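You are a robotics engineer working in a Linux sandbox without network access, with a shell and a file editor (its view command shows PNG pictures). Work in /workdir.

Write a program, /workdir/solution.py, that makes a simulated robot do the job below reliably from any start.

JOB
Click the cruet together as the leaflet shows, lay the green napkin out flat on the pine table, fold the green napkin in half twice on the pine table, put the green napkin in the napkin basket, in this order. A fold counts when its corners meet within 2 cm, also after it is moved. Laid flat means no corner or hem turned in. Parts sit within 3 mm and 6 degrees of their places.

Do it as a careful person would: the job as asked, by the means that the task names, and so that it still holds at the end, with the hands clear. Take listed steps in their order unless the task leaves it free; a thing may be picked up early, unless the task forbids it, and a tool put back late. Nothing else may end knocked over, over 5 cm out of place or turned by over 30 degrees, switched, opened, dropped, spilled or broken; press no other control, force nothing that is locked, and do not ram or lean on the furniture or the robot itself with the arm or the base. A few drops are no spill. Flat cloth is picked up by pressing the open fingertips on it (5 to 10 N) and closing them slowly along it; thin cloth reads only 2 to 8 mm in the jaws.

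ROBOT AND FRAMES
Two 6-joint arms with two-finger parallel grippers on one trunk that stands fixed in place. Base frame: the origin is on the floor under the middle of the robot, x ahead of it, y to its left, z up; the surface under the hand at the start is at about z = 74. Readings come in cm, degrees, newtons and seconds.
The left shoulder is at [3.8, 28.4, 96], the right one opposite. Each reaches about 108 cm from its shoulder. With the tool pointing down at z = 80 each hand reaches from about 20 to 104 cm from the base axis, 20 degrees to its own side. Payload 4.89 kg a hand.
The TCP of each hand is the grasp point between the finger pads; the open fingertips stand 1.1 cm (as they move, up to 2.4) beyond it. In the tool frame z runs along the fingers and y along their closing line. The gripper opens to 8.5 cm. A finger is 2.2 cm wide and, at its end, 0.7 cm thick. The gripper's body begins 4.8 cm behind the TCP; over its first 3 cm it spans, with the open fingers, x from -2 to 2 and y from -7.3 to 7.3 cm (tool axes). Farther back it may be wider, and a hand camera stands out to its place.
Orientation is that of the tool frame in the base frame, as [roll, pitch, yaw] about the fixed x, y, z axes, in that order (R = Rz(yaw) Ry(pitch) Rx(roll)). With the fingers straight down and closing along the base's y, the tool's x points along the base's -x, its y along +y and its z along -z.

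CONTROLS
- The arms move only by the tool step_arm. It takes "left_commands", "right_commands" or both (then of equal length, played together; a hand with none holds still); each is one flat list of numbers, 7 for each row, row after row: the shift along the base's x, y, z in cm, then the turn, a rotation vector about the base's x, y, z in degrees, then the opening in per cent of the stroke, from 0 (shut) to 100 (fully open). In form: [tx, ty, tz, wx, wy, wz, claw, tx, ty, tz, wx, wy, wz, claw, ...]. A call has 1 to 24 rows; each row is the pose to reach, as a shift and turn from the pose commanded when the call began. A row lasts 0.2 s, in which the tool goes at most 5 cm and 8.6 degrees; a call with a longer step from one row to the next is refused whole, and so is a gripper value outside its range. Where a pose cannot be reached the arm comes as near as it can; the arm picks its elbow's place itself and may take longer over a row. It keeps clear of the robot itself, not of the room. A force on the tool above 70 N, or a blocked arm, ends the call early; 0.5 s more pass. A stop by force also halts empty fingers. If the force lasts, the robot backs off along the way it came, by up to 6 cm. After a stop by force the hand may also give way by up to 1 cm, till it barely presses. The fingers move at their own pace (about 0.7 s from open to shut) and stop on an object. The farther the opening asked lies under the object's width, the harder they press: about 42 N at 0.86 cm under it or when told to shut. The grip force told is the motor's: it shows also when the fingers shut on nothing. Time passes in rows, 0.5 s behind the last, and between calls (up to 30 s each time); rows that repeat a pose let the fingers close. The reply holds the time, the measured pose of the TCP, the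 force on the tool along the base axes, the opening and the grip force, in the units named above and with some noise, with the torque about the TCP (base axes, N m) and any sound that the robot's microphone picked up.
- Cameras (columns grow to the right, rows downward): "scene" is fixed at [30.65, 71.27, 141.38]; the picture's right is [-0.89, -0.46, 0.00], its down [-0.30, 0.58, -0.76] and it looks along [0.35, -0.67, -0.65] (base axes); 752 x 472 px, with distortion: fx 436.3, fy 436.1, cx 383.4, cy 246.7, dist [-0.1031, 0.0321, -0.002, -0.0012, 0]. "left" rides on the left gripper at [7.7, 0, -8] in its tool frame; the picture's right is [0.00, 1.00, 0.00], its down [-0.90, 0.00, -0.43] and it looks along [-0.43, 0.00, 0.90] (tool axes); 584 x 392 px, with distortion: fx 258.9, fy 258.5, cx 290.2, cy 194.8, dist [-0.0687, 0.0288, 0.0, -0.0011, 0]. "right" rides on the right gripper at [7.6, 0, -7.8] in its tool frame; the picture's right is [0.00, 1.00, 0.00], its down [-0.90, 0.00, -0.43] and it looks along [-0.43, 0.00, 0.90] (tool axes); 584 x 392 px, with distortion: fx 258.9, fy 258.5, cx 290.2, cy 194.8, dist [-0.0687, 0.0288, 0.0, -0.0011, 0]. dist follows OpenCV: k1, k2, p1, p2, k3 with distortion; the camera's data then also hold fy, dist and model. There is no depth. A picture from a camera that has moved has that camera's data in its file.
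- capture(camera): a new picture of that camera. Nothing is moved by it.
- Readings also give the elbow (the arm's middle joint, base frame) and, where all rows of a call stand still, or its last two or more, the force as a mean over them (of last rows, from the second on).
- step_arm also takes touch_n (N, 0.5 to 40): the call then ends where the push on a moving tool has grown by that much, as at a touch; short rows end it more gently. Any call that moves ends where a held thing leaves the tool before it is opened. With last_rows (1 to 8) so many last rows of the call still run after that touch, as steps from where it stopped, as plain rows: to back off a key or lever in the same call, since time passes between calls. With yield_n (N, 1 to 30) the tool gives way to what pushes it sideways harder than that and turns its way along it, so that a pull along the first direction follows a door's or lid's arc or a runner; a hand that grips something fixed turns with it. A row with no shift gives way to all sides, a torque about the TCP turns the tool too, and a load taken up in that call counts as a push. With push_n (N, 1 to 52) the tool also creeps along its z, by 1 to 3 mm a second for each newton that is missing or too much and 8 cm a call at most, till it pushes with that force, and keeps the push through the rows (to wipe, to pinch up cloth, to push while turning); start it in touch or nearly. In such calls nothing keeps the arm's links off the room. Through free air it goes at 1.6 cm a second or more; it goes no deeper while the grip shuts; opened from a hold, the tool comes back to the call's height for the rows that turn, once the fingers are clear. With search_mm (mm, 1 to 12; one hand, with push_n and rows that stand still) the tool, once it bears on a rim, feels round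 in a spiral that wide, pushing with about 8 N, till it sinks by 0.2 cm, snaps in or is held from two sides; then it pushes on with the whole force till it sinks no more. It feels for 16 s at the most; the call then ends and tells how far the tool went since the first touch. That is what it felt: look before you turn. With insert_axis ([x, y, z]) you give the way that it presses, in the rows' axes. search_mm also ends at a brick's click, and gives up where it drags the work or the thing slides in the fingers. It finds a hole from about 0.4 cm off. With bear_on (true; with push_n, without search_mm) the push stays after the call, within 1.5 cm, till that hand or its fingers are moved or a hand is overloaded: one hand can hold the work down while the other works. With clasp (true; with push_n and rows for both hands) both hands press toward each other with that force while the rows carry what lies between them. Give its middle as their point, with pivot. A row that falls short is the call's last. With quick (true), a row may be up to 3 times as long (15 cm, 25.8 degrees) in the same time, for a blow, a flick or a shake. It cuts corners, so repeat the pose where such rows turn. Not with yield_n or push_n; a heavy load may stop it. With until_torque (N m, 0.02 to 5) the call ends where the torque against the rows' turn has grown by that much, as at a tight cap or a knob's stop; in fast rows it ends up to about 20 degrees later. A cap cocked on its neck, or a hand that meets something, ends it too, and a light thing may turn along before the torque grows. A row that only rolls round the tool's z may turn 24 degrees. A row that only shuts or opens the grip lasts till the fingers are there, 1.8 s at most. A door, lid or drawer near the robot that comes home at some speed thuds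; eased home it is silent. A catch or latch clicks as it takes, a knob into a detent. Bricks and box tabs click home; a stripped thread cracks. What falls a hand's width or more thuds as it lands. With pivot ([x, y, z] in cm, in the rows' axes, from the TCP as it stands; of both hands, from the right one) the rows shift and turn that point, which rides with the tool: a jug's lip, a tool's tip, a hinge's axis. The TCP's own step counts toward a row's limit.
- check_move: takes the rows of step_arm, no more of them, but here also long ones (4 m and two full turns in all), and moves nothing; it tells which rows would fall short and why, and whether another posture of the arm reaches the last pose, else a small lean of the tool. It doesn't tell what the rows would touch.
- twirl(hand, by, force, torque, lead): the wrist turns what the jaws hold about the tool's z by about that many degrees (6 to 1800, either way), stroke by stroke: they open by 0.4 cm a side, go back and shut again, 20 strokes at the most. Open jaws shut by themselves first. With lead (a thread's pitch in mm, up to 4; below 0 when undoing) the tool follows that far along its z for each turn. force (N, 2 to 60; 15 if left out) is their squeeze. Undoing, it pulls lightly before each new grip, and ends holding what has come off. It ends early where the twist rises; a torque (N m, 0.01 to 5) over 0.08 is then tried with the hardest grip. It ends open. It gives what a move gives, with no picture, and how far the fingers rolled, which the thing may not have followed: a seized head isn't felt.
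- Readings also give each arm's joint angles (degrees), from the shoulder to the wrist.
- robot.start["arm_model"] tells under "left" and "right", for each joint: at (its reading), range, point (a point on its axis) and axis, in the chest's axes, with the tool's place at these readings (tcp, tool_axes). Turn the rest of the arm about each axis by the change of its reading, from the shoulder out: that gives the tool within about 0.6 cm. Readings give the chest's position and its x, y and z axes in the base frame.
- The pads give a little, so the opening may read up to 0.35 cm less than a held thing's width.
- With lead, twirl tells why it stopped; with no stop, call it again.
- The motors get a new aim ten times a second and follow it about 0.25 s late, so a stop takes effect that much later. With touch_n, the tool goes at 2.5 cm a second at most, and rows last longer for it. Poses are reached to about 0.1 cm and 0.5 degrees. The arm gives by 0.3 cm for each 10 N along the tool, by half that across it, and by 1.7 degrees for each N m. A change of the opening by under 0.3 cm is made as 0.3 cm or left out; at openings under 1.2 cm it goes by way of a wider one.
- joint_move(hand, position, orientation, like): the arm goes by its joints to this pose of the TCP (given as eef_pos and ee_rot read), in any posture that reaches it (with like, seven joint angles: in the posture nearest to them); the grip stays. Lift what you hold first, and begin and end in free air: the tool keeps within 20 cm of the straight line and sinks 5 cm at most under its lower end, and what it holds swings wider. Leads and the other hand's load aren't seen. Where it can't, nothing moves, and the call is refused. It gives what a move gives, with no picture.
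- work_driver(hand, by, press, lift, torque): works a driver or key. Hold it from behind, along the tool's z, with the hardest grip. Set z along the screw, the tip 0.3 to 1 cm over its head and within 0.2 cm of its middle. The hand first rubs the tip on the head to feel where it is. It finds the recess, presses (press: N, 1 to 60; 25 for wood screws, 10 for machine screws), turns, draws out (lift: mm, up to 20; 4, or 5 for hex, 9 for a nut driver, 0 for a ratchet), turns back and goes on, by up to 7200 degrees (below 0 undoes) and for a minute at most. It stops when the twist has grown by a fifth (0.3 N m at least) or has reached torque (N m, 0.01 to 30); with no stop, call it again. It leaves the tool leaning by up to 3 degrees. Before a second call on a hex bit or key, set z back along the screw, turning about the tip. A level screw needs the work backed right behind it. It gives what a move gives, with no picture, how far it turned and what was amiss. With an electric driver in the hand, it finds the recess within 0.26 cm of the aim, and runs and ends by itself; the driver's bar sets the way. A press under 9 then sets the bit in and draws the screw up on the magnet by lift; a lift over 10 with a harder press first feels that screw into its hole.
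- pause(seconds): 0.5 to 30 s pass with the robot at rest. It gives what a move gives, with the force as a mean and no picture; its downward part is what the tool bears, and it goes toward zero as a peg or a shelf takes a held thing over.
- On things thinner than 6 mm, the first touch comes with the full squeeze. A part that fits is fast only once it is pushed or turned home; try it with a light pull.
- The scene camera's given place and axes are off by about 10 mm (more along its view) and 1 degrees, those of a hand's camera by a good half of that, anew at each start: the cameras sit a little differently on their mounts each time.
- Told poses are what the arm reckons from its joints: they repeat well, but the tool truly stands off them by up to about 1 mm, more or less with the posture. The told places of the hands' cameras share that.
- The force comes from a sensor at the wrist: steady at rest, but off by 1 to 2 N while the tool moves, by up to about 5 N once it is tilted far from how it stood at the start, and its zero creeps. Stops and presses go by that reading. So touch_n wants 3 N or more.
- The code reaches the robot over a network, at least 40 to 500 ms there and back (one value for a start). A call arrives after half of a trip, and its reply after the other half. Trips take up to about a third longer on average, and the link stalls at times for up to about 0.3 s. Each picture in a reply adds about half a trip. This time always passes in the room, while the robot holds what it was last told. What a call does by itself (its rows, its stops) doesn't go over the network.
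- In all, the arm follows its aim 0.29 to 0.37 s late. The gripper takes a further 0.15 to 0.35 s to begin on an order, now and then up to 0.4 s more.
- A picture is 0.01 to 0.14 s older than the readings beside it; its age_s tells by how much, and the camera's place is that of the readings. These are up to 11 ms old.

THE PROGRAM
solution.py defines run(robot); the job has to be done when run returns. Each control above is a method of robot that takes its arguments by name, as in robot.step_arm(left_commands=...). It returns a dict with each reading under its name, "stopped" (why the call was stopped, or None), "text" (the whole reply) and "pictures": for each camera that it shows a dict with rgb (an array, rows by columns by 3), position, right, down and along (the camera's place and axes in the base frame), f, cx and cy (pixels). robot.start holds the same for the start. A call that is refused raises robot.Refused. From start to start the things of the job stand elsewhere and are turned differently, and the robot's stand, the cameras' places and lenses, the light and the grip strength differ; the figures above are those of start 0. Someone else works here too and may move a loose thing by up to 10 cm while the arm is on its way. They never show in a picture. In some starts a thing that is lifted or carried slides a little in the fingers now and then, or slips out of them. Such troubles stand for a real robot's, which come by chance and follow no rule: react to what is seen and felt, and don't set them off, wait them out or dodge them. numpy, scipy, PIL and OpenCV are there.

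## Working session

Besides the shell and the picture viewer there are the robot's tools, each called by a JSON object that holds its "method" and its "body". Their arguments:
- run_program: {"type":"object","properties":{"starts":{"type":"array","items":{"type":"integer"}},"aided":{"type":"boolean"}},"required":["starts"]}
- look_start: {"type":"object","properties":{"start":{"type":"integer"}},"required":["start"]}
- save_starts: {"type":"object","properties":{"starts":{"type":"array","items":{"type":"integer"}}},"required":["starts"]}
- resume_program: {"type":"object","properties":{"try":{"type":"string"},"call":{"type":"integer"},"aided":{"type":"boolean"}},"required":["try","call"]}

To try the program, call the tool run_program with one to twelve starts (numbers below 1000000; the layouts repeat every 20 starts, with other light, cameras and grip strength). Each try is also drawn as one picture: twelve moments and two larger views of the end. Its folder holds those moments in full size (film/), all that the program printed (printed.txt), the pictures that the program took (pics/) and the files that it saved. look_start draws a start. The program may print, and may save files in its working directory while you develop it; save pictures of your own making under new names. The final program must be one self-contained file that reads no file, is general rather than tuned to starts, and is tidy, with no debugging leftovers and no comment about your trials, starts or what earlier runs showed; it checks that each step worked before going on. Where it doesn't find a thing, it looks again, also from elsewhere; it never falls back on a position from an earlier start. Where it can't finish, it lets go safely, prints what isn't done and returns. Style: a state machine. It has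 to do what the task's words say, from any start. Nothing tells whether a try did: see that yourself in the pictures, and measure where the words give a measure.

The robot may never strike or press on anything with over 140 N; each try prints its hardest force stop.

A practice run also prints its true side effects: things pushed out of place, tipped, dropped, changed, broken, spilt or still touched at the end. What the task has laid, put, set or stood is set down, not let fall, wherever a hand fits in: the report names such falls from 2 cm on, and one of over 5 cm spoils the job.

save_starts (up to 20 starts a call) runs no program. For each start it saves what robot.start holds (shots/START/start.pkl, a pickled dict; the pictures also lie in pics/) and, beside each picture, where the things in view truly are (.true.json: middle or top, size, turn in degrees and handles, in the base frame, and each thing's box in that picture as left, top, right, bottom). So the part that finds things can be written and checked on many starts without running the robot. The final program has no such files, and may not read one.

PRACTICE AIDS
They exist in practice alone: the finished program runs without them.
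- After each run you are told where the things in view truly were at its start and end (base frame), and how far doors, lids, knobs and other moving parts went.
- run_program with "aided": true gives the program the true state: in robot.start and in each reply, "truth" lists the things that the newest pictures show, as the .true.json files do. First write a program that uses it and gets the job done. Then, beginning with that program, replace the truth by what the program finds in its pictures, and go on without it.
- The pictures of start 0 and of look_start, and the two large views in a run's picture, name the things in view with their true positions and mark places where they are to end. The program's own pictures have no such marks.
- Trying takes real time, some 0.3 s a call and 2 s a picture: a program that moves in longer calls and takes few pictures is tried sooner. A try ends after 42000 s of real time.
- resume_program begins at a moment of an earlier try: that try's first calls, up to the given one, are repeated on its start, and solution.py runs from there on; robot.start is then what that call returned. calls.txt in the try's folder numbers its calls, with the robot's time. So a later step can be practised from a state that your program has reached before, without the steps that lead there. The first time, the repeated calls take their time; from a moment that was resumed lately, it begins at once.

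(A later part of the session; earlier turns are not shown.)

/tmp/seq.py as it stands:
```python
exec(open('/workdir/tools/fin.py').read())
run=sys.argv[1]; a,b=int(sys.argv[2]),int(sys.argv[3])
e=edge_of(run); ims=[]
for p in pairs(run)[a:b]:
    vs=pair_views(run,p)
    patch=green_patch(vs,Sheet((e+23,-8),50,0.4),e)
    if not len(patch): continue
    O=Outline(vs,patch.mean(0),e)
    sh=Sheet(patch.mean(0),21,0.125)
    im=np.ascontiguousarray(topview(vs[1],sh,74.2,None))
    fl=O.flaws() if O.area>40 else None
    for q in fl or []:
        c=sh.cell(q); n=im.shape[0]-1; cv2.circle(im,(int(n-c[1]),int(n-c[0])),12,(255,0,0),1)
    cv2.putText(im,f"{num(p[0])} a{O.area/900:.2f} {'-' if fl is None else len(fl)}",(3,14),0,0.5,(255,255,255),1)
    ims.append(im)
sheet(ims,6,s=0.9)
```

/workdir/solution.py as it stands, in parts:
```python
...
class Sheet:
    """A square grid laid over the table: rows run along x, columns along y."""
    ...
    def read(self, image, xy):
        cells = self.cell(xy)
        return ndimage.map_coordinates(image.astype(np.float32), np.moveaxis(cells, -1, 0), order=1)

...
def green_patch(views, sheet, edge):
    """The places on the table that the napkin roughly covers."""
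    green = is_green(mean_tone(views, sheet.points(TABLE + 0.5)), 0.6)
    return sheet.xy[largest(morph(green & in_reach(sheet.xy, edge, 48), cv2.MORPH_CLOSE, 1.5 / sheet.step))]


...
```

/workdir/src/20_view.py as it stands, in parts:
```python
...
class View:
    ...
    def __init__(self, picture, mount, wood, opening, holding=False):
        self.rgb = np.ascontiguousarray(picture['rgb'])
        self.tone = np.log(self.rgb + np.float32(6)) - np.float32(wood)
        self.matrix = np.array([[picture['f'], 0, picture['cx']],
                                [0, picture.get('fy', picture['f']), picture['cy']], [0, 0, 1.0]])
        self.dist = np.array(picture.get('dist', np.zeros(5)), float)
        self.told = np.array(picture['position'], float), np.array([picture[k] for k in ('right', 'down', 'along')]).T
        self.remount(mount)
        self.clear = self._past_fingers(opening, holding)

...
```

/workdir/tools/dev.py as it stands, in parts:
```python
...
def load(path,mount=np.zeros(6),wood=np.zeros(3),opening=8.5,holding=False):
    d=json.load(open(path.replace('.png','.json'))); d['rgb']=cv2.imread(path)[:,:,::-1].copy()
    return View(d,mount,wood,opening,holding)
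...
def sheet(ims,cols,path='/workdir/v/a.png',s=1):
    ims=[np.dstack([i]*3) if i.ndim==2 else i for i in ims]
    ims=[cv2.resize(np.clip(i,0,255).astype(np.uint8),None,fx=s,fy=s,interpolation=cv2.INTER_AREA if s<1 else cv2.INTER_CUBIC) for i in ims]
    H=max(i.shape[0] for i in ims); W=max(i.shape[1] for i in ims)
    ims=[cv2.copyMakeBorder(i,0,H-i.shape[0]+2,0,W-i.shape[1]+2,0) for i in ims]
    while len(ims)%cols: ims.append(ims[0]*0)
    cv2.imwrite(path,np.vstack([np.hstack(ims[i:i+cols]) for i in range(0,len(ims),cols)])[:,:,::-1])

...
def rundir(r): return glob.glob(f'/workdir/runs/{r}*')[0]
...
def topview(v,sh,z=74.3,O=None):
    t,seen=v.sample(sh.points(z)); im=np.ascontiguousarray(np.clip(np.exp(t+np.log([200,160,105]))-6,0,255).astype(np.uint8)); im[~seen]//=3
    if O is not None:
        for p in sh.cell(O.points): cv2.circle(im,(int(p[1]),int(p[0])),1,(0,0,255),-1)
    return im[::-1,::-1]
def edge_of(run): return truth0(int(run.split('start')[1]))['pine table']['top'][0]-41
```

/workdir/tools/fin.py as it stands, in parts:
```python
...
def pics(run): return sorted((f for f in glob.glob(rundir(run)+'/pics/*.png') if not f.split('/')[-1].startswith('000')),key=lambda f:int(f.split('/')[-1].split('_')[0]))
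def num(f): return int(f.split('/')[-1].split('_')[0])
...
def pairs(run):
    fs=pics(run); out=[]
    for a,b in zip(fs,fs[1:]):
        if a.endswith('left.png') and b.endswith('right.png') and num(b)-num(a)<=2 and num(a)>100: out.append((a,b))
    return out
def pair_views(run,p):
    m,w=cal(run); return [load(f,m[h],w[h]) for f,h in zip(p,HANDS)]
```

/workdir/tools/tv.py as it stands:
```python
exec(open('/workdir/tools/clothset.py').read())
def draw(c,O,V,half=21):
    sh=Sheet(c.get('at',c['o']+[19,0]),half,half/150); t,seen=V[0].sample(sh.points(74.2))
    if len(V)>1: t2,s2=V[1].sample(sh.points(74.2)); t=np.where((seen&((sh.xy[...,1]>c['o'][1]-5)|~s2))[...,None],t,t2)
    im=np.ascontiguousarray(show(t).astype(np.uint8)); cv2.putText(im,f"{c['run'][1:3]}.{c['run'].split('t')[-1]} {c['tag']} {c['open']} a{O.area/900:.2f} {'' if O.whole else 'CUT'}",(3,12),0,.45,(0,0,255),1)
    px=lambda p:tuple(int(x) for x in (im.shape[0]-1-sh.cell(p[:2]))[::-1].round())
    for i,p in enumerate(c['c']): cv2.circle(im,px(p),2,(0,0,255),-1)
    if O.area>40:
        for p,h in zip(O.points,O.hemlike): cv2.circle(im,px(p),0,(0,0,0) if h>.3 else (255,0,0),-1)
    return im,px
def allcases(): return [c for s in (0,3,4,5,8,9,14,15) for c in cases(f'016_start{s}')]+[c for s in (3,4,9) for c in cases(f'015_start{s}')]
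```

View /workdir/runs/049_start155/film.png

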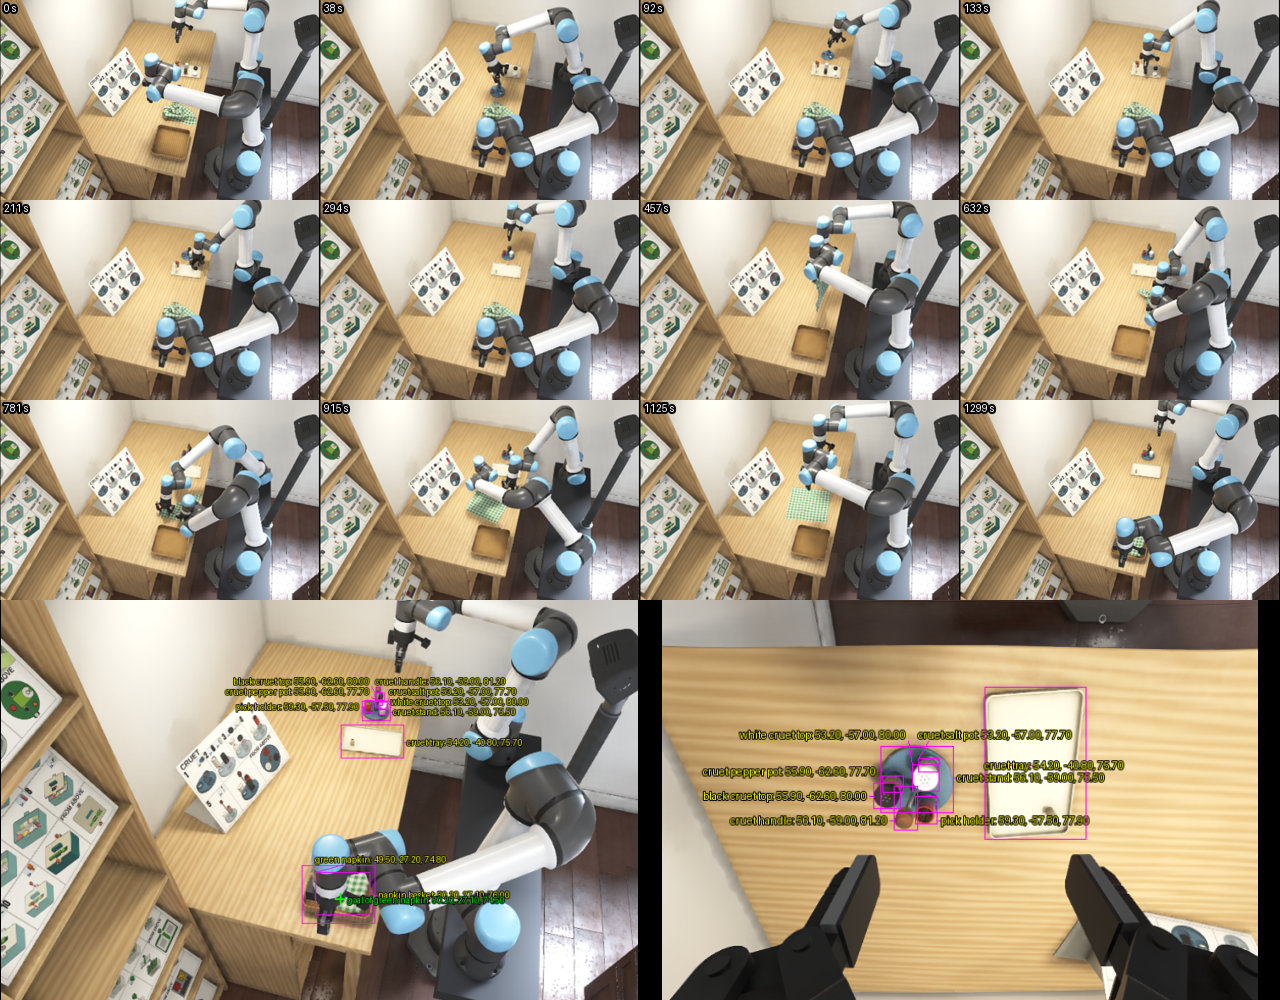

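```bash
cd /workdir && cat tools/fin.py && cat src/70_napkin.py | sed -n 1,120p
```

```text
# helpers for runs of the final build (no log): rebuild the calibration from the pictures
exec(open('/workdir/tools/dev.py').read())
def pics(run): return sorted((f for f in glob.glob(rundir(run)+'/pics/*.png') if not f.split('/')[-1].startswith('000')),key=lambda f:int(f.split('/')[-1].split('_')[0]))
def num(f): return int(f.split('/')[-1].split('_')[0])
def cal(run):
    p=rundir(run)+'/cal.pkl'
    if os.path.exists(p): return pickle.load(open(p,'rb'))
    m,w={},{}
    for h in HANDS:
        fs=[f for f in pics(run) if f.endswith(h+'.png')][:7]
        w[h]=wood_tone(load(fs[0]))
        m[h]=find_mount([load(f,np.zeros(6),w[h]) for f in fs])
    pickle.dump((m,w),open(p,'wb')); return m,w
def pairs(run):
    fs=pics(run); out=[]
    for a,b in zip(fs,fs[1:]):
        if a.endswith('left.png') and b.endswith('right.png') and num(b)-num(a)<=2 and num(a)>100: out.append((a,b))
    return out
def pair_views(run,p):
    m,w=cal(run); return [load(f,m[h],w[h]) for f,h in zip(p,HANDS)]


# ---------------------------------------------------------------- spreading and folding the napkin

OVERHANG = 1.7
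BASKET_FLOOR = TABLE + 0.5
FLAP = 3.5  # how far beyond the fingertips a held hem comes to lie


class Napkin:
    """Works on the napkin in the lane between the basket and the tray."""

    def __init__(self, rig, edge, basket, tray):
        self.rig, self.hands = rig, Hands(rig)
        self.edge, self.basket, self.tray = edge, basket, tray
        self.chance = np.random.default_rng(0)
        self.spoilt, self.shunned, self.unturned = False, [], 0
        self.misses, self.play = 0, np.zeros(2)
        NAP[:] = [self]  # DEV

    def lane(self, depth):
        """The middle of the lane, so far from the table's edge."""
        left = min(post[0][1] for post in self.basket.posts())
        right = max(post[0][1] for post in self.tray.posts())
        return np.array([self.edge + depth, max((left + right) / 2, left - 22)])

    def room(self, pose, opening):
        return clearance(pose.pos, yaw_of(pose.rot), opening, self.basket.posts() + self.tray.posts())

    def see(self, target=None, z=TABLE + 0.2, beyond=0.0):
        """Look at the napkin with both hands, from further places where a part of it is hidden."""
        rig, views = self.rig, []
        target = self.lane(23) if target is None else target
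        for shift, spread, distance in ((7, 12, 46), (-2, 20, 46), (12, 9, 48)):
            poses = {h: within_reach(h, camera_pose(at(target + [shift, spread * SIDE[h]], TABLE), distance, 0, 3))
                     ._replace(opening=WIDE) for h in HANDS}
            if rig.travel(poses):
                rig.separate()
                rig.travel(poses)
            views += [rig.look(h) for h in HANDS]
            patch = green_patch(views, Sheet(target, 50, 0.4), self.edge)
            if len(patch):
                self.outline = Outline(views, patch.mean(0), self.edge, z, beyond)
                if self.outline.whole:
                    self.basket, self.tray = (find_box(views, box, self.edge, box.centre, 12) or box
                                              for box in (self.basket, self.tray))
                    report(self)  # DEV
                    return self.outline
        raise Trouble('the napkin is not to be found')

    def see_folded(self):
        return self.see(self.track(15), TABLE + 0.4, 5.0)

    def in_lane(self):
        points = self.outline.points
        return self.basket.gap(points).min() > -0.5 and self.tray.gap(points).min() > -0.5

    # -- laying flat

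    def hem_grips(self, flaws):
        """Pinches at both ends of the longest stretch of hem in view, at true corners if there are any and away
        from the flaws, and whether the napkin is to be laid away from the robot (1) or toward it (-1).
        The more often it has been laid without being turned, the more a hem at its side is preferred."""
        outline = self.outline
        count, step = len(outline.points), outline.STEP
        corner = outline.cornerness()
        ends = sorted({*np.flatnonzero(corner), *range(0, count, 6)})
        hem, bends = (np.cumsum(np.tile(values, 2)) for values in (outline.hemlike * step, corner))
        liking = self.chance.uniform(0, 2, count) - 3 * (outline.points[:, 0] < 35)
        for flaw in flaws:
            liking -= 8 * (np.linalg.norm(outline.points - flaw, axis=1) < 8)
        choices = []
        for i, j in product(ends, ends):
            last = i + (j - i) % count
            chord, arc = norm(outline.points[i] - outline.points[j]), (last - i) * step
            if chord > 17 and arc < 36:
                score = 0.5 * (hem[last] - hem[i]) + 0.5 * chord - 1.5 * max(arc - SIZE, 0) + liking[i] + liking[j]
                score -= max(arc - 24, 0) * (1 - min(corner[i], corner[j]))
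                score += 8 * (corner[i] + corner[j]) - 12 * (bends[last - 14] - bends[i + 14])
                score -= 5 * self.unturned * (abs(outline.points[i, 1] - outline.points[j, 1]) > 0.8 * chord)
                choices += [(score + 1.5 * sense, sense, i, j) for sense in (1, -1)]
        for score, sense, i, j in sorted(choices, reverse=True)[:600]:
            # The cloth has to trail on the side of the pinches on which it lies, or its hem doubles back.
            pinches = self.hem_pinches([outline.grip_at(j, -1), outline.grip_at(i, 1)][::sense])
            if pinches and self.worth_trying(pinches):
                log('GRIPS', score, corner[i], corner[j], [(p.point - self.lane(0)).round(1).tolist() + [round(p.yaw)] for p in pinches.values()])  # DEV
                return pinches, sense
        return None

    def hem_pinches(self, grips):
        """The pinches for the left and right hand's grips (place and way along the hem), or None if they don't fit."""
        line = grips[0][0] - grips[1][0]
        turn = wrap(bearing(line) - 90)
        twists = [wrap(bearing(-SIDE[h] * way) - bearing(line)) for h, (_, way) in zip(HANDS, grips)]
        if abs(turn) > 105 or norm(line) < 13.4 or max(np.abs(twists)) > 70:
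            return None
        pinches = {h: Pinch(np.maximum(point, [self.edge + 1.4 + 2 * abs(way[0]), -np.inf]), turn + twist,
                            still=way * np.clip((norm(line) - 14.5) / 4, 0, 1))
                   for h, (point, way), twist in zip(HANDS, grips, twists)}
        poses = pinch_poses(pinches, TABLE).values()
        fits = all(self.room(pose, pose.opening) > 0.3 and -pose.rot[2, 2] > np.cos(np.radians(25)) for pose in poses)
        return pinches if fits and hand_gap(*poses) > 0.3 else None

    def worth_trying(self, pinches):
        """Whether the arms get there, and no such pinches have been tried since the napkin last moved."""
        points = np.array([p.point for p in pinches.values()])
        if any(np.abs(points - tried).max() < 3 for tried in self.shunned):
            return False
        self.shunned.append(points)
        return not self.rig.arms_clash(approach_poses(pinches), pinch_poses(pinches, TABLE))

    def stations(self, *places):
        """Stations for the held line across the lane, given by their distance from the table's edge and their height."""
        return [(self.lane(depth), height, 90) for depth, height in places]

    def lay_out(self, pinches, sense):
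        """Hang the napkin from its hem and draw it over the table's edge or along the table, which smooths it."""
        hands = self.hands
        if not (hands.come_over(pinches) and hands.take(pinches)):
            return
```

```bash
cd /workdir && sed -n 1,260p src/30_scene.py
```

```text
# ---------------------------------------------------------------- the table and what stands on it

BRIGHT = (1 / 3, 1 / 3, 1 / 3)
BLUE = (-1.0, 0.0, 1.0)
WOODY = (0.3, 1.5, -0.8)


def wood_tone(view):
    """The colour that the table's wood has in this camera."""
    red, green, blue = view.tone[view.clear > 0].T
    warm = (red > green) & (green > blue + 0.1) & (green > np.median(green))
    if warm.sum() < 2000:
        raise Trouble('the table is not in view')
    return np.array([np.median(channel[warm]) for channel in (red, green, blue)])


def find_mount(views):
    """The error of a camera's mount, from points that its pictures have in common."""
    sift = cv2.SIFT_create(nfeatures=1500, contrastThreshold=0.015)
    found = []
    for view in views:
        view.remount(np.zeros(6))
        grey = cv2.cvtColor(view.rgb, cv2.COLOR_RGB2GRAY)
        grey = np.clip(grey * (230 / np.percentile(grey, 95)), 0, 255).astype(np.uint8)
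        keys, looks = sift.detectAndCompute(grey, view.clear)
        if len(keys) > 10:
            found.append((view, view.local_rays([key.pt for key in keys]), looks))

    def miss(a, rays_a, b, rays_b):
        """By how many pixels two rays miss each other, and the height at which they pass."""
        rays_a, rays_b = rays_a @ a.axes.T, rays_b @ b.axes.T
        normal = np.cross(rays_a, rays_b)
        sine = np.linalg.norm(normal, axis=1)
        depth = (np.cross(b.origin - a.origin, rays_b) * normal).sum(1) / sine ** 2
        gap = normal @ (b.origin - a.origin) / sine
        return gap * a.matrix[0, 0] / np.maximum(depth, 10), a.origin[2] + depth * rays_a[:, 2]

    ties = []
    for (a, rays_a, looks_a), (b, rays_b, looks_b) in combinations(found, 2):
        pairs = [(m.queryIdx, m.trainIdx) for m, rival in cv2.BFMatcher().knnMatch(looks_a, looks_b, k=2)
                 if m.distance < 0.8 * rival.distance]
        i, j = np.array(pairs, int).reshape(-1, 2).T
        gap, height = miss(a, rays_a[i], b, rays_b[j])
        sound = (np.abs(gap) < 25) & (height > TABLE - 6) & (height < TABLE + 16)
        ties.append((a, rays_a[i[sound]], b, rays_b[j[sound]]))

    def misses(mount):
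        for view in views:
            view.remount(mount)
        return np.concatenate([miss(*tie)[0] for tie in ties] + [mount / 2])

    mount = np.zeros(6)
    for scale in (4.0, 1.5, 0.5):
        mount = least_squares(misses, mount, loss='cauchy', f_scale=scale).x
    agreeing = (np.abs(misses(mount)) < 1).sum()
    log('mount', mount, agreeing)  # DEV
    return mount if agreeing > 150 else None


def find_table_edge(views):
    """The x of the table's front edge."""
    sheet = Sheet((45.0, -10.0), 35.0, 0.125)
    edges = Edges(views, sheet, TABLE, WOODY, faint=1.0)
    strength = ndimage.gaussian_filter1d(-edges.field[..., 0].sum(1) / (edges.weight.sum(1) + 80), 1.5)
    row = int(np.argmax(strength))
    log('edge', sheet.place([row, 0])[0], strength[row])  # DEV
    return float(sheet.place([row, 0])[0]) if strength[row] > 0.17 else None


class Box(namedtuple('Box', 'length width top hue sure centre yaw', defaults=(None, None))):
    """A rectangular rim; hue tells whether its floor is bluer (1) or redder (-1) than the table,
    and sure how well a picture has to match it."""

    def gap(self, xy):
        """How far points lie outside the rim; inside it, below 0."""
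        axis = heading(self.yaw)
        out = np.abs((np.asarray(xy) - self.centre) @ np.array([axis, across(axis)]).T) - [self.length / 2, self.width / 2]
        return np.linalg.norm(np.maximum(out, 0), axis=-1) + np.minimum(out.max(-1), 0)

    def posts(self):
        return [(self.centre + point, 0.3, self.top) for point in rectangle(self.length, self.width, self.yaw)[0][::4]]


BASKET = Box(21.6, 21.6, TABLE + 4.0, -1, 0.67)
TRAY = Box(24.0, 14.0, TABLE + 1.2, 1, 0.6)


def in_reach(xy, edge, depth=42):
    """Whether places lie on the part of the table where the work is done."""
    return (xy[..., 0] > edge + 0.5) & (xy[..., 0] < edge + depth)


def find_box(views, box, edge, near, within):
    """Where the box stands on the table, or None."""
    def best(centre, half, step, yaws):
        sheet = Sheet(centre, half + norm([box.length, box.width]) / 2, step)
        rim = Edges(views, sheet, box.top, BLUE if box.hue > 0 else None, faint=0.12)
        tone, size = mean_tone(views, sheet.points(box.top)), int(0.8 * box.width / step)
        blueness = colour(tone)[..., 1]
        floor = np.minimum(cv2.blur(box.hue * np.minimum(blueness, 2 - 3 * blueness), (size, size)), 0.15)
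        floor -= 1.5 * cv2.blur(np.float32(is_green(tone, 0.5)), (size, size))
        allowed = (np.abs(sheet.xy - centre).max(-1) <= half) & in_reach(sheet.xy, edge)
        floor = np.where(allowed, 1.5 * floor, -9)
        return max((sheet.peak(floor + rim.match(rectangle(box.length, box.width, yaw))) + (yaw,) for yaw in yaws),
                   key=lambda found: found[1])

    turn = 45 if box.length == box.width else 90
    centre, _, yaw = best(np.asarray(near), within, 0.5, np.arange(-turn, turn, 4))
    centre, score, yaw = best(centre, 1.0, 0.15, yaw + np.arange(-3, 3.1, 1))
    log('box', box.width, centre, yaw, score)  # DEV
    return box._replace(centre=centre, yaw=float(yaw)) if score > box.sure else None


def mean_tone(views, points):
    tones, seen = zip(*(view.sample(points) for view in views))
    seen = np.array(seen, np.float32)[..., None]
    return (np.array(tones) * seen).sum(0) / np.maximum(seen.sum(0), 1e-3)


def colour(tone):
    """Lightness, blueness and redness."""
    return np.stack([tone.mean(-1), tone[..., 2] - tone[..., 0], tone[..., 0] - tone[..., 1]], -1)


# ---------------------------------------------------------------- seeing the cruet

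# face: radius and height of the circle that a part shows from above; hues: the range of its colour;
# hold: how high over its foot the fingertips take it; rest and rim: the heights of its seat.
Part = namedtuple('Part', 'name width height face hues hold socket rest rim snaps')
WHITE = ((-0.25, 0.2, -0.4), (1.2, 0.8, 0.03))
BLACK = ((-3.0, -0.05, -0.4), (-0.4, 0.9, 0.12))
PICKS = ((-2.0, -1.0, 0.05), (-0.35, -0.05, 0.8))
BROWN = ((-1.0, -0.6, 0.08), (-0.1, 0.0, 0.45))
PLATE, RING, TUBE = TABLE + 1.2, TABLE + 2.3, TABLE + 3.0
SALT = Part('salt pot', 3.0, 5.0, (1.32, 4.35), WHITE, 2.6, 'white', PLATE, RING, False)
PEPPER = Part('pepper pot', 3.0, 5.0, (1.32, 4.35), BLACK, 2.6, 'black', PLATE, RING, False)
WHITE_TOP = Part('white top', 3.5, 1.4, (1.73, 1.25), WHITE, 0.3, 'white', PLATE + 4.1, PLATE + 5, True)
BLACK_TOP = Part('black top', 3.5, 1.4, (1.73, 1.25), BLACK, 0.3, 'black', PLATE + 4.1, PLATE + 5, True)
HOLDER = Part('pick holder', 3.0, 5.5, (1.37, 4.35), PICKS, 2.4, 'red', PLATE, RING, False)
HANDLE = Part('handle', 2.2, 12.0, (1.08, 11.5), BROWN, 9.6, 'centre', PLATE, TUBE, True)
PARTS = (SALT, PEPPER, WHITE_TOP, BLACK_TOP, HOLDER, HANDLE)
STAND_RADIUS, SOCKET_CIRCLE = 5.8, 3.6


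def find_part(views, part, foot, near, within, allowed=None):
    """Where an upright part stands with its foot at that height, and how well it matches there."""
    radius, height = part.face
    step = 0.04 if within < 2 else 0.12
    sheet = Sheet(near, within + radius + 0.5, step)
    score = Edges(views, sheet, foot + height, faint=0.7 if within < 2 else 0.25).match(circle(radius))
    low, high = np.array(part.hues)
    misfits = []
    for view in views:
        tone, seen = view.sample(sheet.points(foot + height))
        hues = blur(colour(tone), 0.4 * radius / step)
        misfits.append(np.where(seen, (np.maximum(low - hues, 0) + np.maximum(hues - high, 0)).sum(-1), np.nan))
    misfits = np.sort(np.array(misfits), axis=0)
    counted = np.isfinite(misfits).sum(0)
    misfit = np.take_along_axis(misfits, (np.maximum(counted, 1)[None] - 1) // 2, 0)[0]
    score = score - 2 * np.nan_to_num(misfit, nan=1.0)
    inside = np.linalg.norm(sheet.xy - near, axis=-1) <= within
    return sheet.peak(np.where(inside & (allowed(sheet.xy) if allowed else True), score, -9))


def find_disc(views, edge, near, within):
    """The stand's blue disc, or None."""
    sheet = Sheet(near, within + STAND_RADIUS + 1, 0.2)
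    score = Edges(views, sheet, PLATE - 0.2, BLUE, faint=0.4).match(circle(STAND_RADIUS))
    centre, score = sheet.peak(score * in_reach(sheet.xy, edge))
    log('disc', centre, score)  # DEV
    return centre if score > 0.4 else None


def find_sockets(views, centre, filled):
    """The middle of the stand and its sockets by colour. filled: the part that each one shows on top."""
    sheet = Sheet(centre, STAND_RADIUS + 1.5, 0.04)
    disc = Edges(views, sheet, PLATE - 0.2, BLUE, faint=1.5).match(circle(STAND_RADIUS))
    tube = -Edges(views, sheet, TUBE - 0.1, BRIGHT, faint=1.5).match(circle(0.48))
    walls = Edges(views, sheet, RING - 0.1, BRIGHT, faint=1.5)
    faces = [Edges(views, sheet, part.rest + part.face[1], faint=0.7).match(circle(part.face[0]))
             for name, part in filled.items() if name != 'centre']
    ring = np.max([walls.match(circle(1.9)) - walls.match(circle(1.57))] * (len(faces) < 3) + faces, axis=0)
    centres = Sheet(centre, 0.5, 0.04).xy.reshape(-1, 1, 2)
    angles = np.arange(0, 120, 0.5)
    score = sheet.read(2 * disc + tube, centres) + sum(
        sheet.read(ring, centres + SOCKET_CIRCLE * heading(angles + turn).T) for turn in (0, 120, 240))
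    i, j = np.unravel_index(np.argmax(score), score.shape)
    centre = centres[i, 0]
    places = [centre + SOCKET_CIRCLE * heading(angles[j] + turn) for turn in (0, 120, 240)]

    def likeness(name, place):
        part = filled.get(name)
        radius, z = (0.8 * part.face[0], part.rest + part.face[1]) if part else (0.7, PLATE)
        samples = [view.sample(np.column_stack([circle(radius, place)[0], np.full(90, z)])) for view in views]
        hues = [colour(tone[seen]) for tone, seen in samples if seen.any()]
        if not hues:
            return 0.0
        light, _, red = np.percentile(np.vstack(hues), [[25], [50], [75]], axis=0)[:, 0].diagonal()
        return {'red': 3 * red, 'white': light - red, 'black': -light - red}[name]

    names = ('red', 'white', 'black')
    table = [[likeness(name, place) for place in places] for name in names]
    order = max(permutations(range(3)), key=lambda order: sum(row[k] for row, k in zip(table, order)))
    log('sockets', centre, angles[j], score[i, j], order, np.array(table))  # DEV
    return {'centre': centre, **{name: places[k] for name, k in zip(names, order)}}
```

```bash
cd /workdir && cat tools/dev.py | head -30; cat > /tmp/flat049.py <<'EOF'
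exec(open('/workdir/tools/fin.py').read())
ims=[]; ends=[]
for s in (152,153,155,156,157,158,159,162,165,166,170):
    run=f'049_start{s}'
    e=edge_of(run); hist=[]
    for p in pairs(run)[::-1]:
        vs=pair_views(run,p)
        patch=green_patch(vs,Sheet((e+23,-8),50,0.4),e)
        if not len(patch): continue
        area=len(patch)*0.16/900
        hist.append((num(p[0]),round(area,2)))
        if area>0.8:
            sh=Sheet(patch.mean(0),21,0.1)
            im=np.ascontiguousarray(topview(vs[1],sh,74.2,None))
            cv2.putText(im,f"{s} pic {num(p[0])} a{area:.2f}",(3,14),0,0.5,(255,255,255),1)
            ims.append(im); break
    print(s,hist[::-1],flush=True)
sheet(ims,4,s=0.95)
EOF
time python3 /tmp/flat049.py; cmp solution.py /tmp/solution_049.py && echo same
```

```text
import sys,glob,json,os,types,pickle,numpy as np,cv2
_s=''.join(open(m).read() for m in sorted(glob.glob('/workdir/src/[0-9][0-9]_*.py'))).replace("open('log.txt', 'w')","__import__('sys').stdout if __import__('os').environ.get('V') else open('/dev/null','w')")
exec(compile(_s,'sol','exec'),globals())
def load(path,mount=np.zeros(6),wood=np.zeros(3),opening=8.5,holding=False):
    d=json.load(open(path.replace('.png','.json'))); d['rgb']=cv2.imread(path)[:,:,::-1].copy()
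    return View(d,mount,wood,opening,holding)
def truth0(i):
    th={}
    for c in ('scene','left','right'):
        for t in json.load(open(f'/workdir/shots/{i%20}/pics/000_{c}.true.json'))['things']: th[t['name']]=t
    return th
def sheet(ims,cols,path='/workdir/v/a.png',s=1):
    ims=[np.dstack([i]*3) if i.ndim==2 else i for i in ims]
    ims=[cv2.resize(np.clip(i,0,255).astype(np.uint8),None,fx=s,fy=s,interpolation=cv2.INTER_AREA if s<1 else cv2.INTER_CUBIC) for i in ims]
    H=max(i.shape[0] for i in ims); W=max(i.shape[1] for i in ims)
    ims=[cv2.copyMakeBorder(i,0,H-i.shape[0]+2,0,W-i.shape[1]+2,0) for i in ims]
    while len(ims)%cols: ims.append(ims[0]*0)
    cv2.imwrite(path,np.vstack([np.hstack(ims[i:i+cols]) for i in range(0,len(ims),cols)])[:,:,::-1])

np.set_printoptions(precision=2,suppress=True,linewidth=200)
def show(tone,wood=np.log([225,180,115])): return np.clip(np.exp(tone+wood)-6,0,255)[::-1,::-1]
def heat(m,lo=0,hi=1): return cv2.applyColorMap(np.clip((np.asarray(m,float)[::-1,::-1]-lo)/(hi-lo)*255,0,255).astype(np.uint8),cv2.COLORMAP_VIRIDIS)[:,:,::-1]
def views(run,h):
    m,w=pickle.load(open('/workdir/v/cal.pkl','rb'))[run,h]
    return [load(f,m,w) for f in sorted(glob.glob(f'/workdir/runs/{run}/pics/*_{h}.png'))]
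RUNS=[(f'012_start{i}',i) for i in (3,21,22,24,25,26,27,38)]
def rundir(r): return glob.glob(f'/workdir/runs/{r}*')[0]
def pic(run,n,opening=8.5,holding=False,cal=True):
    """n as in the log"""
    d=rundir(run); f=picfile(run,n); h=f.split('_')[-1][:-4]
152 [(312, 0.87), (316, 0.72), (331, 0.41), (343, 0.19), (354, 0.21), (361, 0.18), (375, 0.0), (387, 0.21), (394, 0.21)]
153 [(327, 0.88), (332, 0.71), (347, 0.38), (359, 0.21), (369, 0.19), (377, 0.17), (388, 0.01), (399, 0.22), (407, 0.22)]
155 [(610, 0.85), (614, 0.69), (628, 0.38), (640, 0.17), (650, 0.2), (657, 0.17), (668, 0.01), (679, 0.21), (686, 0.21)]
156 [(330, 0.89), (334, 0.72), (348, 0.39), (360, 0.21), (371, 0.17), (381, 0.01), (393, 0.22), (401, 0.22)]
157 [(288, 0.87), (292, 0.7), (307, 0.39), (319, 0.22), (330, 0.18), (337, 0.16), (348, 0.01), (360, 0.2), (367, 0.2)]
158 [(314, 0.87), (318, 0.71), (333, 0.42), (345, 0.18), (356, 0.2), (363, 0.19), (374, 0.01), (385, 0.22), (388, 0.22)]
159 [(354, 0.9), (358, 0.75), (373, 0.39), (385, 0.2), (395, 0.2), (403, 0.17), (413, 0.0), (425, 0.22), (432, 0.22)]
162 [(471, 0.89), (475, 0.71), (490, 0.41), (501, 0.2), (512, 0.21), (519, 0.19), (530, 0.02), (541, 0.23), (544, 0.24)]
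165 [(331, 0.9), (336, 0.7), (351, 0.41), (363, 0.21), (373, 0.2), (381, 0.18), (392, 0.01), (403, 0.22), (411, 0.22)]
166 [(378, 0.87), (382, 0.69), (397, 0.38), (409, 0.2), (419, 0.18), (427, 0.18), (434, 0.16), (445, 0.0), (456, 0.22), (459, 0.22)]
170 [(318, 0.88), (322, 0.71), (337, 0.41), (349, 0.19), (359, 0.2), (367, 0.18), (377, 0.01), (389, 0.23), (392, 0.23)]
same
real	0m20.522s
user	0m27.771s
sys	0m1.257s
```

View /workdir/v/a.png

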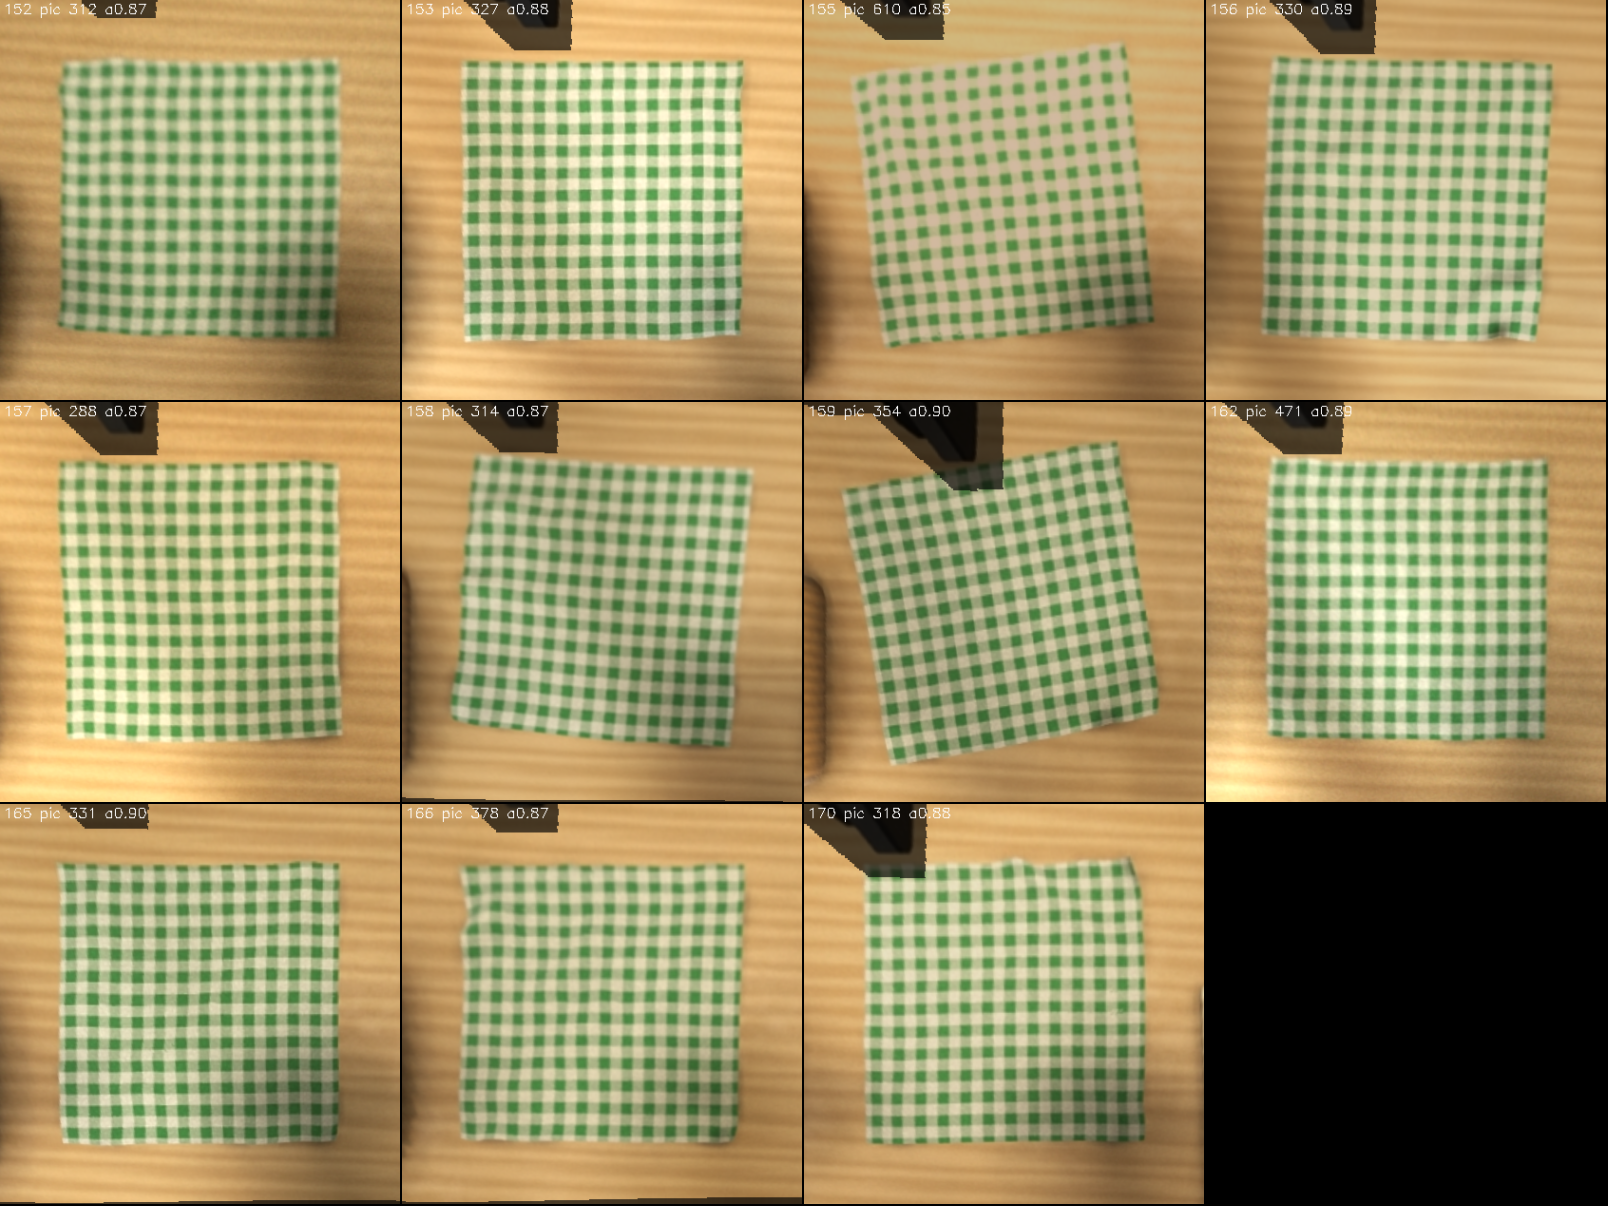

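```bash
cd /workdir && cat > /tmp/p154.py <<'EOF'
exec(open('/workdir/tools/fin.py').read())
run='049_start154'
fs=[f for f in pics(run) if f.endswith('right.png')]
print([num(f) for f in fs])
ims=[]
for f in fs[7:]:
    d=json.load(open(f.replace('.png','.json')))
    print(num(f),np.round(d['position'],1),np.round(d['right'],2),np.round(d['along'],2))
    im=cv2.imread(f)[:,:,::-1].copy(); cv2.putText(im,str(num(f)),(5,22),0,0.8,(255,0,0),2); ims.append((num(f),im))
pickle.dump(ims,open('/tmp/ims154.pkl','wb'))
EOF
python3 /tmp/p154.py
```

```text
[3, 22, 25, 27, 30, 32, 34, 37, 39, 42, 44, 47, 49, 64, 67, 69, 81, 83, 86, 88, 95, 98, 100, 103, 111, 113, 115, 118, 126, 128, 130, 133, 141, 143, 145, 148]
37 [ 48.1 -34.9 107.9] [0. 1. 0.] [ 0.1  0.  -1. ]
39 [ 39.7 -46.3 103.7] [-0.71  0.7  -0.  ] [ 0.36  0.36 -0.86]
42 [ 39.7 -23.3 103.7] [ 0.71  0.71 -0.  ] [ 0.36 -0.36 -0.86]
44 [ 51.7 -11.8 100.3] [0. 1. 0.] [ 0.06  0.   -1.  ]
47 [41.6 -5.2 96.4] [ 0.5   0.87 -0.  ] [ 0.48 -0.28 -0.83]
49 [ 47.3 -12.9  92.6] [-0.18  0.98  0.  ] [ 0.42  0.08 -0.9 ]
64 [ 51.8 -52.9 100.3] [-0.  1. -0.] [ 0.06 -0.   -1.  ]
67 [ 41.6 -46.2  96.4] [ 0.5   0.87 -0.  ] [ 0.48 -0.28 -0.83]
69 [ 45.2 -43.3  93.4] [-0.64  0.77  0.  ] [ 0.33  0.28 -0.9 ]
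81 [ 48.2 -34.9 107.9] [-0.  1.  0.] [ 0.1  0.  -1. ]
83 [ 39.7 -46.3 103.7] [-0.71  0.71 -0.  ] [ 0.36  0.36 -0.86]
86 [ 39.7 -23.4 103.7] [0.71 0.71 0.  ] [ 0.36 -0.35 -0.86]
88 [ 47.3 -38.8  93.3] [-0.5   0.87 -0.  ] [ 0.37  0.21 -0.9 ]
95 [ 51.  -35.  118.1] [-0.5   0.87  0.  ] [ 0.01  0.01 -1.  ]
98 [ 41.5 -29.2 116.5] [0.5  0.86 0.  ] [ 0.23 -0.13 -0.96]
100 [ 30.  -34.8 112.3] [-0.  1. -0.] [ 0.51 -0.   -0.86]
103 [ 46.4 -36.4  93.3] [-0.17  0.98  0.  ] [ 0.42  0.08 -0.9 ]
111 [ 51. -35. 118.] [-0.5   0.87 -0.  ] [ 0.01  0.   -1.  ]
113 [ 41.6 -29.3 116.5] [0.5  0.87 0.  ] [ 0.24 -0.13 -0.96]
115 [ 30.  -34.9 112.2] [0. 1. 0.] [ 0.51  0.   -0.86]
118 [ 47.4 -38.9  93.4] [-0.5   0.87  0.  ] [ 0.37  0.22 -0.9 ]
126 [ 51.  -35.  118.1] [-0.5   0.87  0.  ] [ 0.01  0.01 -1.  ]
128 [ 41.6 -29.3 116.6] [ 0.5   0.87 -0.  ] [ 0.23 -0.13 -0.96]
130 [ 30.  -34.8 112.3] [ 0.  1. -0.] [ 0.51 -0.   -0.86]
133 [ 47.4 -38.8  93.3] [-0.5   0.87 -0.  ] [ 0.38  0.22 -0.9 ]
141 [ 51.  -35.1 118. ] [-0.5   0.86  0.  ] [ 0.01  0.01 -1.  ]
143 [ 41.6 -29.3 116.5] [0.5  0.86 0.  ] [ 0.23 -0.13 -0.96]
145 [ 30.  -34.8 112.3] [ 0.  1. -0.] [ 0.5  -0.   -0.86]
148 [ 47.3 -38.8  93.3] [-0.5   0.87  0.  ] [ 0.37  0.21 -0.9 ]
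```

```bash
cd /workdir && cat > /tmp/p154b.py <<'EOF'
exec(open('/workdir/tools/fin.py').read())
ims=dict(pickle.load(open('/tmp/ims154.pkl','rb')))
sheet([ims[k] for k in (37,69,81,88,103,148)],3,s=0.9)
EOF
python3 /tmp/p154b.py
```

```text
(no output)
```

View /workdir/v/a.png

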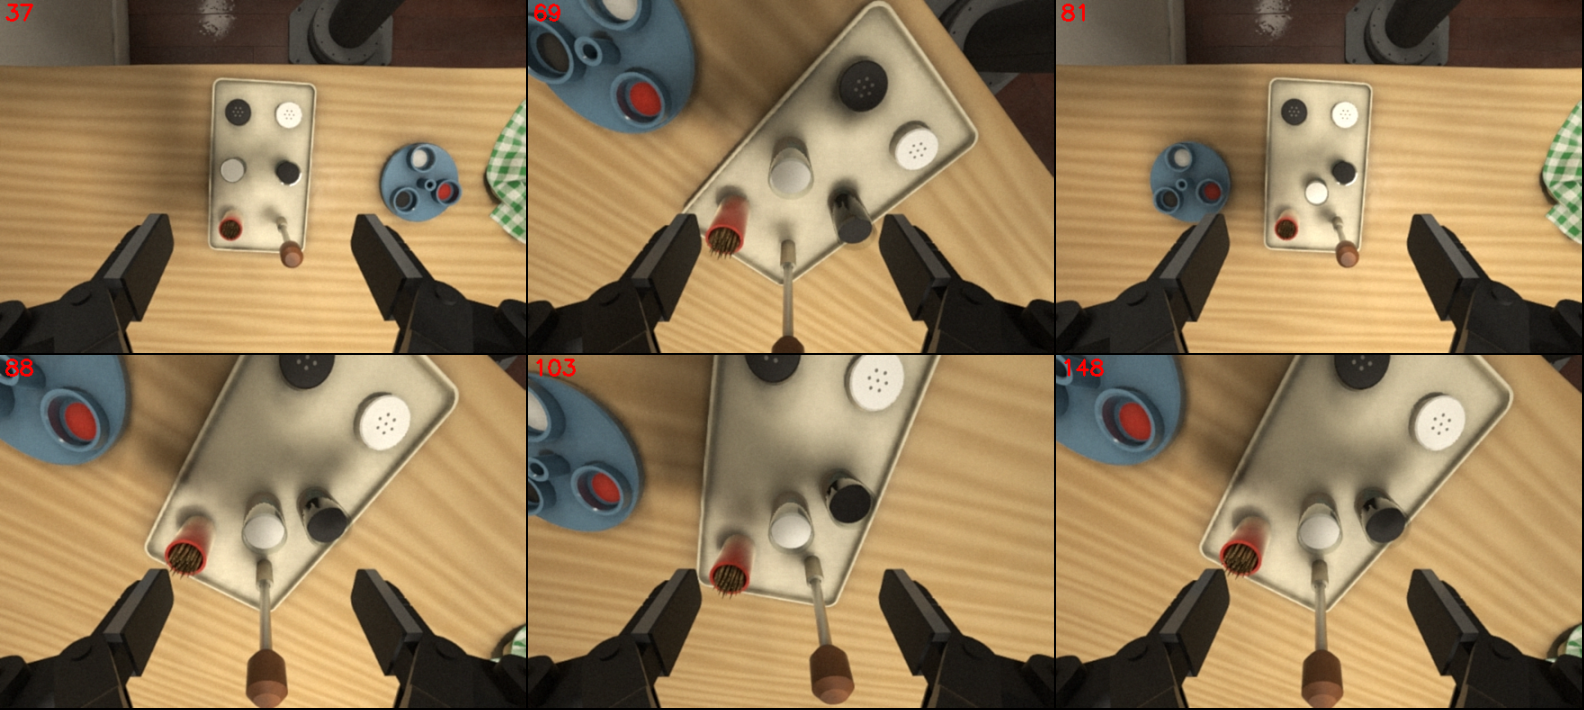

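```bash
cd /workdir && cat > /tmp/retry.py <<'EOF'
exec(open('/workdir/tools/fin.py').read())
for s in (152,153,155,156,157,158,159,162,165,166,170):
    run=f'049_start{s}'; ps=pairs(run); first=num(ps[0][0])
    n=len([f for f in pics(run) if f.endswith('right.png') and num(f)<first])
    print(s,'right pictures before the napkin:',n,'first napkin picture:',first,'napkin looks:',len(ps),'end:',open(rundir(run)+'/calls.txt').read().split('\n')[-2])
EOF
python3 /tmp/retry.py; python3 /tmp/seq.py 049_start155 0 30; cmp solution.py runs/049_start155/solution.py && echo "final file = file that was run"; python3 -m py_compile solution.py
```

```text
152 right pictures before the napkin: 47 first napkin picture: 262 napkin looks: 11 end: 351 652.1 s step_arm
153 right pictures before the napkin: 46 first napkin picture: 252 napkin looks: 13 end: 359 758.5 s step_arm
155 right pictures before the napkin: 39 first napkin picture: 233 napkin looks: 29 end: 627 1299.3 s step_arm
156 right pictures before the napkin: 43 first napkin picture: 245 napkin looks: 12 end: 353 642.8 s step_arm
157 right pictures before the napkin: 39 first napkin picture: 233 napkin looks: 12 end: 322 669.4 s step_arm
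158 right pictures before the napkin: 39 first napkin picture: 238 napkin looks: 12 end: 342 701.7 s step_arm
159 right pictures before the napkin: 39 first napkin picture: 234 napkin looks: 14 end: 382 823.7 s step_arm
162 right pictures before the napkin: 43 first napkin picture: 254 napkin looks: 18 end: 490 985.5 s step_arm
165 right pictures before the napkin: 43 first napkin picture: 245 napkin looks: 14 end: 363 681.0 s step_arm
166 right pictures before the napkin: 39 first napkin picture: 233 napkin looks: 17 end: 409 892.1 s step_arm
170 right pictures before the napkin: 39 first napkin picture: 232 napkin looks: 13 end: 348 594.2 s step_arm
final file = file that was run
```

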